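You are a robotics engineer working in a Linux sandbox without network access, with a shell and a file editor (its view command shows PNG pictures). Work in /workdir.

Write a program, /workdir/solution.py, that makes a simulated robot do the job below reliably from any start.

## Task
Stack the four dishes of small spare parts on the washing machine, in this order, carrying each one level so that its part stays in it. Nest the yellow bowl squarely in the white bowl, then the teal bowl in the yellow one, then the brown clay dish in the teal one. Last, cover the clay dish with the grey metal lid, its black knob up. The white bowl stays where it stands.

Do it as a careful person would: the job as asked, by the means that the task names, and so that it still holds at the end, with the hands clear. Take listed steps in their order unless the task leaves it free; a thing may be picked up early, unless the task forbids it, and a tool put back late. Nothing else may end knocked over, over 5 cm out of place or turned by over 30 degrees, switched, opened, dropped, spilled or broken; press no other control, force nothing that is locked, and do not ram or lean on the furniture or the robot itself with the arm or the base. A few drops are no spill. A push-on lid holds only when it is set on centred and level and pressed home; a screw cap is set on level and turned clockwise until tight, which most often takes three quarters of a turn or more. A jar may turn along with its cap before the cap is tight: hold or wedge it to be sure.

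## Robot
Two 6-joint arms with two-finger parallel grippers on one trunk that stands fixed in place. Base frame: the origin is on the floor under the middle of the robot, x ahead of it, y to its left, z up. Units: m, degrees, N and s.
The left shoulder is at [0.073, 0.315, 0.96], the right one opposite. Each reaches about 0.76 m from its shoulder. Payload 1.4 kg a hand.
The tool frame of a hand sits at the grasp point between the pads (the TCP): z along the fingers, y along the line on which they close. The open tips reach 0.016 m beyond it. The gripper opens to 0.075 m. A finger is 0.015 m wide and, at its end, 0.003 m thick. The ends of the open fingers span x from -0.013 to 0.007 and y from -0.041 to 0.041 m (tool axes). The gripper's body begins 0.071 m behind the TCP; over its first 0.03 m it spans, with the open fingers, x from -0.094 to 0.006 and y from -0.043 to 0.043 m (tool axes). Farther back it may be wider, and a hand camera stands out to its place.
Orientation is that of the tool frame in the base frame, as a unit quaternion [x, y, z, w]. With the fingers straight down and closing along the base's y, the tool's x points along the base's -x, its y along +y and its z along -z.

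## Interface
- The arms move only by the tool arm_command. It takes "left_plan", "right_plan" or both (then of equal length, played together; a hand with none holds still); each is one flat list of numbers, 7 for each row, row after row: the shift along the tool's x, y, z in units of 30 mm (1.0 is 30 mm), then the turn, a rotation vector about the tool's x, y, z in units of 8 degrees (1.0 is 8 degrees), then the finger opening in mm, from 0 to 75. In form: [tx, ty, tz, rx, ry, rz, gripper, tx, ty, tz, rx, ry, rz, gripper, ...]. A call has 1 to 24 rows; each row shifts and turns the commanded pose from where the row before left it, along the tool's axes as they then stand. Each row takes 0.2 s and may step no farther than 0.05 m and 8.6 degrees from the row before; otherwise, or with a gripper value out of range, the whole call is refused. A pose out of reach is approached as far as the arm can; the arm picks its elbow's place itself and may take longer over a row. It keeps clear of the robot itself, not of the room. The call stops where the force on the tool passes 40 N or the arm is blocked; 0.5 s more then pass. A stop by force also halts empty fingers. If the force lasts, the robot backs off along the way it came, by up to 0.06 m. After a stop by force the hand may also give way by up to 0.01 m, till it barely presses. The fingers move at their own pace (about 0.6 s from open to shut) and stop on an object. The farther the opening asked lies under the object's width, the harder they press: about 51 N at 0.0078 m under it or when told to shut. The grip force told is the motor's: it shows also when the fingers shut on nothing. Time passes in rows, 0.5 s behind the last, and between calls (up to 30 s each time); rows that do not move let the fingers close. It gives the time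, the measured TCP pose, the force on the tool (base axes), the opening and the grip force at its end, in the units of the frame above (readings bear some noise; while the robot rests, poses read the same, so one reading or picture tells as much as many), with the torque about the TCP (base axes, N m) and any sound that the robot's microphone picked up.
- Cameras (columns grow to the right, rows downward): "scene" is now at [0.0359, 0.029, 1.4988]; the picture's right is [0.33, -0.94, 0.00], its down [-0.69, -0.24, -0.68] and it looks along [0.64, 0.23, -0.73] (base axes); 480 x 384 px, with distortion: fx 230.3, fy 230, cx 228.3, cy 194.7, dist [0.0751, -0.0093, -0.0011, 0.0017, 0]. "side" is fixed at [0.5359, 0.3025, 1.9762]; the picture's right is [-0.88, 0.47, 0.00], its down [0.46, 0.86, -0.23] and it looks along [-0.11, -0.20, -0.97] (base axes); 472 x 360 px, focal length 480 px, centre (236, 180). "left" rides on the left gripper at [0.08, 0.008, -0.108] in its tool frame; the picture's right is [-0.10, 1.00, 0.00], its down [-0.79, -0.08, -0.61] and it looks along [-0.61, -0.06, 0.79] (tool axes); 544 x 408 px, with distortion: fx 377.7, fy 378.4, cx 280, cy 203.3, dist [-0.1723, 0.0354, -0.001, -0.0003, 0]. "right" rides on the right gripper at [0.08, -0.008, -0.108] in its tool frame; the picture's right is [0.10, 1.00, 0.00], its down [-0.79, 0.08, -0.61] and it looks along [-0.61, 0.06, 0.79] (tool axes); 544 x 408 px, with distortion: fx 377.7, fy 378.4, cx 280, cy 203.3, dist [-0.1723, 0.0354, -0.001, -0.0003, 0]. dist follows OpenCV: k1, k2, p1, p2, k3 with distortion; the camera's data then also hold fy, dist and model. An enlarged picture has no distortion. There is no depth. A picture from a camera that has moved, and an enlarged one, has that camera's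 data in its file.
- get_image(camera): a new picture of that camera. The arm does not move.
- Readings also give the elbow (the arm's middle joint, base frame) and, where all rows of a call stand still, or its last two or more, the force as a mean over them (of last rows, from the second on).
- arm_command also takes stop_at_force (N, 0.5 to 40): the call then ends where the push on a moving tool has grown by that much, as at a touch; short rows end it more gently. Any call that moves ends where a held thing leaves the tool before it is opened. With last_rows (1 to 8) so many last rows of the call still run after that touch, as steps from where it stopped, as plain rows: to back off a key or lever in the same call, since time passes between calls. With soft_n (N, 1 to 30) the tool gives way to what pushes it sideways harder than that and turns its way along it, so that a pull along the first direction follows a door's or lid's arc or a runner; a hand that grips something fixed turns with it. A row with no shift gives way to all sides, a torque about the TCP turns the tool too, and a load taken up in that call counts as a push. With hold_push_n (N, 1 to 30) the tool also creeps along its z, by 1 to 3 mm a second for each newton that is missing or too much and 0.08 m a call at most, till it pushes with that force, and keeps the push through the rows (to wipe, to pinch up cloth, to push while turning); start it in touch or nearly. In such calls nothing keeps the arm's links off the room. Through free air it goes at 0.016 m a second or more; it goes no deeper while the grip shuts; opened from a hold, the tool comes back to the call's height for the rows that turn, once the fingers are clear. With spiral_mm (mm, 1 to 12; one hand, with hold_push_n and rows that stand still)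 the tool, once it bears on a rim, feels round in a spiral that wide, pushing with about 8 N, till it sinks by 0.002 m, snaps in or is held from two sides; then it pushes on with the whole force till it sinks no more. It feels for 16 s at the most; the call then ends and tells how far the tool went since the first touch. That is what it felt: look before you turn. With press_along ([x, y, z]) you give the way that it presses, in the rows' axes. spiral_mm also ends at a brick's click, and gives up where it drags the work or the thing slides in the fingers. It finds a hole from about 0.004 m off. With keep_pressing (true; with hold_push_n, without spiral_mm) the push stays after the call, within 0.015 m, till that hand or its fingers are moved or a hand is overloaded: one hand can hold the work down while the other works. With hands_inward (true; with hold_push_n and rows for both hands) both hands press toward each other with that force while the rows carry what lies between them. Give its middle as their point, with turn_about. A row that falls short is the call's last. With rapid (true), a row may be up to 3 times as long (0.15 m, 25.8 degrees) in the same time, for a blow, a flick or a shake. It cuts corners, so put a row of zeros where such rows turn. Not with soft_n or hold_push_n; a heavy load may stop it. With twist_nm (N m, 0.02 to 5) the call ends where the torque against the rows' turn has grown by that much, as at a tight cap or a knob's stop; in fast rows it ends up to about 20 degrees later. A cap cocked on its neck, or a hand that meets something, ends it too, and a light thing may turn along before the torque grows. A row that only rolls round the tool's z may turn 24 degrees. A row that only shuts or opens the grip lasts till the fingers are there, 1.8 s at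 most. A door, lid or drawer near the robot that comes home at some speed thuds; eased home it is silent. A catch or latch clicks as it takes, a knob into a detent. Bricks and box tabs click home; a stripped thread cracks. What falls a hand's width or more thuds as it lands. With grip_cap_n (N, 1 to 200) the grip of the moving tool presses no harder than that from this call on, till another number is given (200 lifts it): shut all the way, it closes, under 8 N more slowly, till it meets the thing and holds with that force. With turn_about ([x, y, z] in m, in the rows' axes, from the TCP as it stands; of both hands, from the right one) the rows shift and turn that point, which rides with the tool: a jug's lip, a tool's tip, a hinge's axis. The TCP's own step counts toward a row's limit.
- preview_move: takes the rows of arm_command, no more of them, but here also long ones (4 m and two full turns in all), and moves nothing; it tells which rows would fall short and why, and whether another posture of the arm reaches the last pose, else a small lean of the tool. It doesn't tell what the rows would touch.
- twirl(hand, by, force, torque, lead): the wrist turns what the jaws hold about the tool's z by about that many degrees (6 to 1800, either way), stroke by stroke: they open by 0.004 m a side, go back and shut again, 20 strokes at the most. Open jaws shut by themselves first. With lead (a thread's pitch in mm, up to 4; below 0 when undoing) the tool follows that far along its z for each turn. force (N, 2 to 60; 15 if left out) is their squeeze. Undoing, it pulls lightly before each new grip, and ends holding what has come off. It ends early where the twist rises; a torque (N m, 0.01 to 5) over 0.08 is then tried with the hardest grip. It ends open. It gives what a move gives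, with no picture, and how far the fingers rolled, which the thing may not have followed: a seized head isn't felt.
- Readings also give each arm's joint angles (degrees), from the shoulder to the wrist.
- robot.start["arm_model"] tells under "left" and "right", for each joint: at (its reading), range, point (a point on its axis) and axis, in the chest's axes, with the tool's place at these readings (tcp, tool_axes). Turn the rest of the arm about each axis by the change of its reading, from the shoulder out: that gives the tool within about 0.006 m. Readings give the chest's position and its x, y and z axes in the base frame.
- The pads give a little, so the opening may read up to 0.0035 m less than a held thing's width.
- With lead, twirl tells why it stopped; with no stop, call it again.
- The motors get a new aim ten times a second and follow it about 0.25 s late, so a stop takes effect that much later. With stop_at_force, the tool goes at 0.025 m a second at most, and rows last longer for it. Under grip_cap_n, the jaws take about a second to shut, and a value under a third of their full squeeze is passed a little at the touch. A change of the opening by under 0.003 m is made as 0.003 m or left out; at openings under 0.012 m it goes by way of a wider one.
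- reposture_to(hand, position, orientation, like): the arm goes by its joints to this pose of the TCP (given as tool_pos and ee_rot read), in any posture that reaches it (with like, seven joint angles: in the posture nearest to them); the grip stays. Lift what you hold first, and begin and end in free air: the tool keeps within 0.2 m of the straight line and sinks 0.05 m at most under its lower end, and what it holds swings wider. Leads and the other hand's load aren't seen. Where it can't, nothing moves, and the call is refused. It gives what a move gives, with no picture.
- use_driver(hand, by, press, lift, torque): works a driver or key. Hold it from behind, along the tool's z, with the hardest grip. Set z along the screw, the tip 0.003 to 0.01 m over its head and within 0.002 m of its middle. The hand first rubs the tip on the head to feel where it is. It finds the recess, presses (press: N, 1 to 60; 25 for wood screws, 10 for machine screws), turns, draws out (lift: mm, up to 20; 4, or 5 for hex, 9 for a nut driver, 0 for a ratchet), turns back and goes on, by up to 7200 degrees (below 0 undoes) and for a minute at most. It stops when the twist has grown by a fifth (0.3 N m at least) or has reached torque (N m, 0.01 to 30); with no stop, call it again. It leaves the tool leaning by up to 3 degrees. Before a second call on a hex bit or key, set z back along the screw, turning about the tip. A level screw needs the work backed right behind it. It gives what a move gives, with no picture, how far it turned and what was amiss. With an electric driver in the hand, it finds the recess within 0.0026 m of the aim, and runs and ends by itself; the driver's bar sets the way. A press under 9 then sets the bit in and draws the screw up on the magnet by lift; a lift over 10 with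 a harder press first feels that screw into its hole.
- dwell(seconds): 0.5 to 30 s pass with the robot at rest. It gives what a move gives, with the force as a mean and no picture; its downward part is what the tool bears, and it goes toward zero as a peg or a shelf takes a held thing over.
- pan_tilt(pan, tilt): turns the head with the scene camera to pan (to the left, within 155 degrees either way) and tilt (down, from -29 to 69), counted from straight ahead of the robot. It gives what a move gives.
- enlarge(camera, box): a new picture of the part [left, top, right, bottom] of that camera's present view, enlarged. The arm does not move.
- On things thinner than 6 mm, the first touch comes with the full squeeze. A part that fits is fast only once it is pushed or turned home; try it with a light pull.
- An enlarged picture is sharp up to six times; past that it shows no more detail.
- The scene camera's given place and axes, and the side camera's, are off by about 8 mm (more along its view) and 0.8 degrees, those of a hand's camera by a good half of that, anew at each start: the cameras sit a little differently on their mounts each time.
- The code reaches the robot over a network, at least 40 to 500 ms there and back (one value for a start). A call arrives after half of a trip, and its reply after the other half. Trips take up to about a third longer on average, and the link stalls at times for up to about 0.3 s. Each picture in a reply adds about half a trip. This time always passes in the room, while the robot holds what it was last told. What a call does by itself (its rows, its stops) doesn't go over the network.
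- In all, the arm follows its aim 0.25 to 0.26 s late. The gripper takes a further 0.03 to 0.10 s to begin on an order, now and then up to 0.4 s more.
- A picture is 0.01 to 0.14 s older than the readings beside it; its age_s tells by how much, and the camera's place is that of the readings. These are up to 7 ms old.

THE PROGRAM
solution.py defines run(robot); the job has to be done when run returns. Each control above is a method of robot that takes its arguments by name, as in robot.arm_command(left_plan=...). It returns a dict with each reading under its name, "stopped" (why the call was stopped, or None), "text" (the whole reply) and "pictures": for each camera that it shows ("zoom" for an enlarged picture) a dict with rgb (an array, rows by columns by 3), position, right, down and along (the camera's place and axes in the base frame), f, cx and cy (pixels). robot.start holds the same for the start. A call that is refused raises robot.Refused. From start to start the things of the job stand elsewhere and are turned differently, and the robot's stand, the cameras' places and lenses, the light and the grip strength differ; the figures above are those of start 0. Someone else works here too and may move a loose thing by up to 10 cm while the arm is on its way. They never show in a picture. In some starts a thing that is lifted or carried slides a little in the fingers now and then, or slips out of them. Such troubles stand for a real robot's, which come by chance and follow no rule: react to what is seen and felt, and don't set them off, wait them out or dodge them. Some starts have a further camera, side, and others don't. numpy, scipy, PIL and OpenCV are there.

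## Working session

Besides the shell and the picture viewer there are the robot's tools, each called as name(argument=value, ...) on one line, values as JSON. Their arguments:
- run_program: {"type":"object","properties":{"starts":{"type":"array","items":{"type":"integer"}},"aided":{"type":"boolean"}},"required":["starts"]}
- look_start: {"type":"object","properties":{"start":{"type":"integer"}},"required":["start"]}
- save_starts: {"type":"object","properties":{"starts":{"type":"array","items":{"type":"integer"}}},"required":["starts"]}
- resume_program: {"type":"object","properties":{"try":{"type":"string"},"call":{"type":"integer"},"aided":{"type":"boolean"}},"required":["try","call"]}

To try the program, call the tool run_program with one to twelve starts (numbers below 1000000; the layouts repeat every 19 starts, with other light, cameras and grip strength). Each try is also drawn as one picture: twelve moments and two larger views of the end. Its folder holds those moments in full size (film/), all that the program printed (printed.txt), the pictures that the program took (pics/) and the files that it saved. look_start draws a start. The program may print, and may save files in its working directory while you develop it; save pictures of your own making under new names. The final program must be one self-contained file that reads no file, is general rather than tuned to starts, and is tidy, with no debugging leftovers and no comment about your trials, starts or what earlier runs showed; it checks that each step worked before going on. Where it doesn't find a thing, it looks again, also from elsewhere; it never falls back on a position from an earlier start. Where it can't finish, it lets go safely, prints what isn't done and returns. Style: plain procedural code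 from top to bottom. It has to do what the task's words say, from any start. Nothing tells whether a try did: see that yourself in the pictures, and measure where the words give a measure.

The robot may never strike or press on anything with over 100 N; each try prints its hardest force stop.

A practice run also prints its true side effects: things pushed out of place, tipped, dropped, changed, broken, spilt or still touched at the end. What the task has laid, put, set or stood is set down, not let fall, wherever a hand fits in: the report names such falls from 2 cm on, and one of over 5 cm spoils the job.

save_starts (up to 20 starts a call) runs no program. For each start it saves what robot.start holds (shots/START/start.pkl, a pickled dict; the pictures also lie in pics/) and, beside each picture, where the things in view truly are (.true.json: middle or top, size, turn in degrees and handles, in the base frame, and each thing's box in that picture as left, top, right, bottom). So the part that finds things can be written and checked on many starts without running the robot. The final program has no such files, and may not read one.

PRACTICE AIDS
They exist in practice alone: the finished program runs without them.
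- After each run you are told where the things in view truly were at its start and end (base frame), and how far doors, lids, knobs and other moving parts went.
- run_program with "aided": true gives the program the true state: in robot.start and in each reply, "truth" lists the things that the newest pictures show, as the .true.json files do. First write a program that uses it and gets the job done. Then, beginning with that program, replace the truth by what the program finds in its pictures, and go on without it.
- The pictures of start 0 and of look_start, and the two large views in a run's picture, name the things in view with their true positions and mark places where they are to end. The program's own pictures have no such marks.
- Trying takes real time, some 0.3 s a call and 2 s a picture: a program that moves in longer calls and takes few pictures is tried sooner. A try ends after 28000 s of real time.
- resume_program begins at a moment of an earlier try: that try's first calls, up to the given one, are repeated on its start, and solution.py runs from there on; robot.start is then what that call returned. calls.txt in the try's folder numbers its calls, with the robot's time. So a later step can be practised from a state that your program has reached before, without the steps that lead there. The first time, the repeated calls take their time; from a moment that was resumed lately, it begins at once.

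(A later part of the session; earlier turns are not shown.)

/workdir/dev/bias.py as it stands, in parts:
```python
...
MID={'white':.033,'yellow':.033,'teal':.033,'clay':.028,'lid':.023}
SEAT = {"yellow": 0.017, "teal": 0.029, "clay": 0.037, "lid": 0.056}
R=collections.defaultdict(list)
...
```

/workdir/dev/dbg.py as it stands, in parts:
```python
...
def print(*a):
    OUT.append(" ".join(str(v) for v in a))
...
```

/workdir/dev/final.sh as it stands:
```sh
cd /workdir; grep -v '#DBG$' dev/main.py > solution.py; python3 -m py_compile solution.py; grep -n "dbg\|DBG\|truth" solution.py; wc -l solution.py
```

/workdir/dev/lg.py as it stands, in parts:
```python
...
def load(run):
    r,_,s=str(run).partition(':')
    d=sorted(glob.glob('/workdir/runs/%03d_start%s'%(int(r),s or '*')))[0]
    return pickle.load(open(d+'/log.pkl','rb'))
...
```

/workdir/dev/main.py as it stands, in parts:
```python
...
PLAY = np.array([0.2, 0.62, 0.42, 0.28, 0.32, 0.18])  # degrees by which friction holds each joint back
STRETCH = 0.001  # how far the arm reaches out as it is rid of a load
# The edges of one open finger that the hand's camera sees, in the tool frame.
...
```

```bash
cd /workdir && sed -i 's/"clay": 0.037/"clay": 0.039/' dev/bias.py && python3 dev/bias.py 28 33 35; for n in yellow teal clay lid; do echo $n; cat runs/0{28,33,35}_*/dbg.txt | grep "stands? $n" | sed 's/.*\] \[//; s/\]//' | awk '{x+=$1;y+=$2;n++; printf "%s ",$1} END {print "| mean",x/n,y/n}'; done; cat runs/0{28,33,35}_*/dbg.txt | grep -A1 "seated.*| teal.*| clay" | grep -v "^--" | sed 's/.*| teal/teal/; s/| part.*//' | paste - - | cut -c1-150
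```

```text
yellow 20 err [ 1.0  0.2 -0.4] sd [0.7 0.5 1.0] true [ 0.4 -0.2  5.8] [0.7 0.6 2.0] tilt [-0.4  0.6]
teal 20 err [ 1.6 -0.4  0.2] sd [2.2 0.6 1.4] true [-0.6  1.1  1.7] [1.7 1.0 3.4] tilt [-0.6 -0.7]
clay 20 err [1.5 0.5 1.2] sd [1.0 0.8 0.5] true [-0.7 -0.7  2.8] [1.7 1.2 0.5] tilt [-0.5  0.6]
lid 21 err [-0.1 -0.9 -0.2] sd [1.5 0.8 1.7] true [0.8 0.9 0.6] [1.9 0.8 1.7] tilt [-0.6  0.7]
yellow
-0.2 -0.5 -0.4 -0.8 -1.1 -1.1 2.3 -1.3 -0.8 0. -6.4 -0.6 -0.3 -0.7 -2.1 -0.7 -0.8 -0.7 0.6 -0.5 -0.6 -1.2 | mean -0.813636 0.813636
teal
-0. -0.4 -0.7 -0.9 -0.1 -0.2 -0.7 -0.7 -1.2 2.8 2.8 2.8 -1. -0.8 1.4 -1.1 -0.7 0. -0.8 -0.1 -0.4 -2.7 | mean -0.122727 -0.213636
clay
-1.2 -0.5 -0.8 0.1 -0.8 -0.8 -0.4 -0.5 -1.1 -0.6 -0.2 -0.6 -0.7 2.6 -0.9 -0.7 -0.7 0.1 -0.8 3.4 -0.8 -0.8 -0.8 -0.6 -1.1 | mean -0.368 0.676
lid
-1.2 -0.6 -0.9 0.1 0.2 -0.8 -0.6 -0.1 -1.3 -0.6 -0.5 2.6 -0.4 -0.8 -0.7 3.2 2.1 -0.9 4. -0.5 -0.5 0.1 -0.7 -1.4 | mean -0.00833333 1.175
teal [0.56, 0.058, 0.932] 2 112.0 | clay [0.559, 0.057, 0.969] 3 70.0 	teal [0.56, 0.058, 0.932] 2 112.0 | clay [0.559, 0.057, 0.969] 3 70.0
teal [0.51, 0.054, 0.933] 0 106.0 | clay [0.51, 0.053, 0.97] 1 67.0 	teal [0.51, 0.054, 0.933] 1 106.0 | clay [0.51, 0.053, 0.97] 1 67.0
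teal [0.51, 0.069, 0.932] 1 111.0 | clay [0.51, 0.067, 0.969] 1 72.0 	teal [0.51, 0.069, 0.932] 1 111.0 | clay [0.51, 0.067, 0.969] 1 72.0
teal [0.567, 0.1, 0.932] 4 104.0 | clay [0.563, 0.102, 0.967] 0 70.0 	teal [0.567, 0.1, 0.932] 4 104.0 | clay [0.563, 0.102, 0.967] 0 70.0
teal [0.56, 0.05, 0.931] 1 112.0 | clay [0.56, 0.049, 0.968] 1 72.0 	teal [0.56, 0.05, 0.931] 1 112.0 | clay [0.56, 0.049, 0.968] 1 72.0
teal [0.561, -0.032, 0.931] 1 103.0 | clay [0.562, -0.033, 0.968] 2 70.0 	teal [0.561, -0.032, 0.931] 1 103.0 | clay [0.561, -0.033, 0.968] 2 70.0
teal [0.563, 0.055, 0.938] 1 92.0 | clay [0.564, 0.056, 0.975] 1 74.0 	teal [0.563, 0.055, 0.938] 1 92.0 | clay [0.564, 0.056, 0.975] 1 74.0
teal [0.484, 0.051, 0.933] 1 108.0 | clay [0.486, 0.051, 0.97] 2 66.0 	teal [0.484, 0.051, 0.933] 1 108.0 | clay [0.486, 0.051, 0.97] 2 66.0
teal [0.563, 0.013, 0.932] 2 106.0 | clay [0.561, 0.012, 0.969] 1 64.0 	teal [0.563, 0.013, 0.932] 2 106.0 | clay [0.561, 0.012, 0.969] 1 64.0
teal [0.506, 0.087, 0.931] 3 106.0 | clay [0.51, 0.085, 0.968] 1 85.0	teal [0.506, 0.087, 0.931] 3 106.0 | clay [0.51, 0.085, 0.968] 1 85.0
teal [0.511, 0.114, 0.938] 3 117.0 | clay [0.507, 0.114, 0.974] 2 76.0 	teal [0.511, 0.114, 0.938] 3 117.0 | clay [0.507, 0.114, 0.973] 2 76.0
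teal [0.531, 0.051, 0.94] 1 121.0 | clay [0.532, 0.049, 0.977] 1 67.0 	teal [0.531, 0.051, 0.94] 1 121.0 | clay [0.532, 0.049, 0.977] 1 67.0
teal [0.586, 0.101, 0.94] 1 87.0 | clay [0.587, 0.1, 0.977] 1 64.0 	teal [0.586, 0.101, 0.94] 1 87.0 | clay [0.587, 0.1, 0.977] 1 64.0
teal [0.56, 0.058, 0.941] 1 93.0 | clay [0.559, 0.058, 0.978] 1 68.0 	teal [0.56, 0.058, 0.941] 1 93.0 | clay [0.559, 0.058, 0.978] 1 68.0
teal [0.56, 0.06, 0.937] 3 116.0 | clay [0.558, 0.057, 0.973] 1 64.0 	teal [0.56, 0.06, 0.937] 3 116.0 | clay [0.558, 0.057, 0.972] 0 64.0
teal [0.512, 0.055, 0.933] 1 107.0 | clay [0.511, 0.054, 0.97] 1 67.0 	teal [0.512, 0.055, 0.933] 1 107.0 | clay [0.511, 0.054, 0.97] 1 67.0
teal [0.614, 0.065, 0.933] 3 76.0 | clay [0.611, 0.063, 0.969] 1 72.0 	teal [0.614, 0.065, 0.933] 3 76.0 | clay [0.61, 0.064, 0.967] 3 72.0
teal [0.561, 0.051, 0.929] 1 114.0 | clay [0.559, 0.052, 0.966] 1 72.0 	teal [0.561, 0.051, 0.929] 1 114.0 | clay [0.559, 0.052, 0.966] 0 72.0
teal [0.561, 0.012, 0.932] 1 104.0 | clay [0.56, 0.012, 0.969] 1 63.0 	teal [0.561, 0.012, 0.932] 1 104.0 | clay [0.56, 0.012, 0.969] 1 63.0
teal [0.612, 0.132, 0.939] 2 86.0 | clay [0.61, 0.131, 0.976] 2 66.0 	teal [0.612, 0.132, 0.939] 2 86.0 | clay [0.61, 0.131, 0.976] 2 66.0
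```

```bash
cd /workdir && sed -i 's/^STRETCH = 0.001 /STRETCH = 0.0005 /' dev/main.py && grep -n "^STRETCH" dev/main.py; python3 - <<'E'
import pickle,glob,numpy as np
for d in sorted(glob.glob('runs/0*_start*')):
    if int(d[5:8])<18: continue
    try: L=pickle.load(open(d+'/log.pkl','rb'))
    except Exception: continue
    last={}
    for m in sorted(L['moves']+L['pics'],key=lambda m:m['t']):
        for p in ('button','washer','reel','nut'):
            if p in m['truth']: last[p]=(m['t'],m['truth'][p])
    for p,(t,v) in last.items():
        if v.get('tilt',0)>25 or v['centre'][2]<.853: print(d,p,t,v['centre'],v.get('tilt'),v.get('size'))
E
```

```text
55:STRETCH = 0.0005  # how far the arm reaches out as it is rid of a load
runs/020_start16 button 762.3 [0.612, 0.063, 0.87] 174 [0.022, 0.022, 0.004]
runs/024_start39 washer 371.3 [0.536, 0.092, 0.918] 30 [0.024, 0.021, 0.004]
runs/024_start39 reel 371.3 [0.525, 0.067, 0.963] 93 [0.028, 0.028, 0.032]
runs/028_start75 washer 435.1 [0.517, 0.102, 0.904] 176 [0.024, 0.021, 0.004]
runs/035_start88 button 587.6 [0.526, 0.482, 0.852] 0 [0.022, 0.022, 0.004]
```

```bash
cd /workdir && cp dev/main.py dev/main_v29.py && sh dev/final.sh && md5sum solution.py && sed -n '/^def bring_over/,/^def let_go/p' solution.py && sed -n '/^def stack_up/,$p' solution.py
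```

```text
933 solution.py
7b084f359bf536cb28cb238bec4d9946  solution.py
def bring_over(below, plan):
    """Raise the held thing, look at the stack with the thing beside it, then carry it over the stack's middle."""
    held = state.held
    free = [state.home[name] for name in state.stack[1:] if on_stack(held.name)] + [state.home[held.name]]
    nearest = min(free, key=lambda M: np.linalg.norm(M[:3, 3] - shoulder(held.hand)))
    source, home = (pose((*M[:2, 3], above(below)[2, 3])) for M in (state.where[held.name], nearest))
    carry_to(source, plan.pick, tries=1, spare=0.025)
    held.trail.append(reading(held.hand))
    aside = within_reach(held.hand, tool_for(home, plan.place), 0.025)
    if joints(held.hand, aside)[1] > 0.02:
        steer(held.hand, aside, 0.012, 0.004, 2)
    beside = watch(0.006, 3)
    held.trail.append(reading(held.hand))
    seen = head_look(below, state.where[below], 0.004, 2)
    if seen is not None:
        state.where[below] = seen
    over = leaned(above(below), plan.place)
    beside = pose((*beside[:2, 3], over[2, 3]))
    for share in (0.3, 1):
        carry_to(blend(beside, over, share), plan.place, tries=1)
    for _ in range(3):
        seen = watch(0.005, 2)
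        if np.linalg.norm(gap(seen, over)[0]) < 0.006 and tipped(seen, over) < 2.5:
            break
        carry_to(over, plan.place)
    held.trail.append(reading(held.hand))
    seen, match, _ = fit(held.picture, below, state.where[below], 0.003, 0.5)
    if match < COVERED[below] or np.linalg.norm(gap(seen, state.where[below])[0][:2]) > 0.008:
        if state.doubted.get(below) is None or np.linalg.norm(gap(state.doubted[below], state.where[below])[0]) > 0.004:
            state.doubted[below] = state.where[below]
            raise Setback(f"the {WORDS[below]} doesn't show under it")


def bear_down(seat, bearing):
    """Lower the held thing in small steps, level and centred, till what lies under it bears all its weight."""
    name, hand, excess = state.held.name, state.held.hand, 0
    seat = shifted(seat, (-STRETCH, 0, 0))
    carry_to(leaned(shifted(seat, (0, 0, 0.026)), bearing), bearing)
    seen = watch()
    for _ in range(25):
        off = rim_middle(name, seen) - rim_middle(name, seat)
        aside, tool, aim = np.linalg.norm(off[:2]), reading(hand), state.aim[hand]
        step = 0.004 if aside < 0.002 or excess else 0.002
        touching, sag = excess > 0.002, aim[2, 3] - tool[2, 3]
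        relief = np.clip(sag, 0, step) * touching
        aim = blend(aim, tool, relief / max(sag, 1e-6))  # the arm unbends as the load leaves it
        pivot = rim_middle(name, tool @ state.held.hold)
        if not touching or aside > 0.003:
            aim = pose(pivot - 0.7 * off * (1, 1, 0), spin(0.7 * np.cross(seen[:3, 2], seat[:3, 2]))) @ pose(-pivot) @ aim
        move(hand, shifted(aim, (0, 0, relief - step)))
        felt = pivot - rim_middle(name, reading(hand) @ state.held.hold)
        before, seen = seen, watch(0.003, 1.5, note=off[2] > 0.015)
        sunk = (felt[2] + before[2, 3] - seen[2, 3]) / 2
        excess = 0 if sunk > 0.7 * step else excess + step - max(sunk, -0.001)
        if sunk < 0.0015 and sag < 0.008 and excess > (0.007 if off[2] < 0.012 and aside < 0.003 else 0.013):
            break
        if off[2] < -0.022:
            raise Setback("nothing bears it where it should come to rest")
    if seen[2, 3] > seat[2, 3] + 0.016:
        raise Setback("it comes to rest too high")
    move(hand, shifted(reading(hand), (0, 0, 0.001)))


def let_go(hand):
def stack_up():
    goes = dict.fromkeys(ORDER, 0)
    while len(state.stack) < len(ORDER):
        below, name = ORDER[len(state.stack) - 1:len(state.stack) + 1]
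        if goes[name] == 6:
            raise Setback(f"the {WORDS[name]} won't go on the stack")
        goes[name] += 1
        put_on(name, below)
        state.where[name] = find(name, seat_on(name, below))
        if sits_squarely(name, below, min(2 + 3 * goes[name], 11)):
            follow_stack(name)
            state.stack.append(name)
            if name != "lid" and not part_shows(name):
                state.emptied.add(name)
        elif not on_stack(name):
            state.home[name] = state.where[name]
            state.where[below] = find(below)
            if below != "white" and not sits_squarely(below, state.stack[-2], 11):
                state.stack.pop()
            else:
                follow_stack(below)
        for other in ORDER[ORDER.index(name) + 1:]:
            state.where[other] = state.home[other] = find(other)


def run(robot):
    state.robot, state.reply, state.head = robot, robot.start, robot.start["pictures"]["scene"]
    state.aim, state.sent, state.lead = {}, {}, {}
    for hand in HANDS:
        start_from_reading(hand)
    state.opening = {hand: 75 for hand in HANDS}
    state.gains, state.mount, state.where, state.doubted, state.tried, state.emptied = {}, {}, {}, {}, [], set()
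    state.stack, state.worktop, state.busy, state.held = ["white"], WORKTOP, None, None
    try:
        for hand in HANDS:
            move(hand, shifted(state.aim[hand], (0, 0, 0.09)))
            park(hand)
            calibrate(hand)
        for name in ORDER[1:] + ORDER[:1]:
            state.where[name] = find(name)
        state.worktop = np.median([M[2, 3] for M in state.where.values()])
        state.home = dict(state.where)
        stack_up()
    except (Setback, robot.Refused) as trouble:
        print(f"Giving up: {trouble}.")
    undone = [f"the {WORDS[name]} is not on the stack" for name in ORDER[len(state.stack):]]
    undone += [f"the part of the {WORDS[name]} doesn't show in it" for name in ORDER if name in state.emptied]
    print(f"Not done: {'; '.join(undone)}." if undone else "Done: the dishes are stacked and covered.")
```

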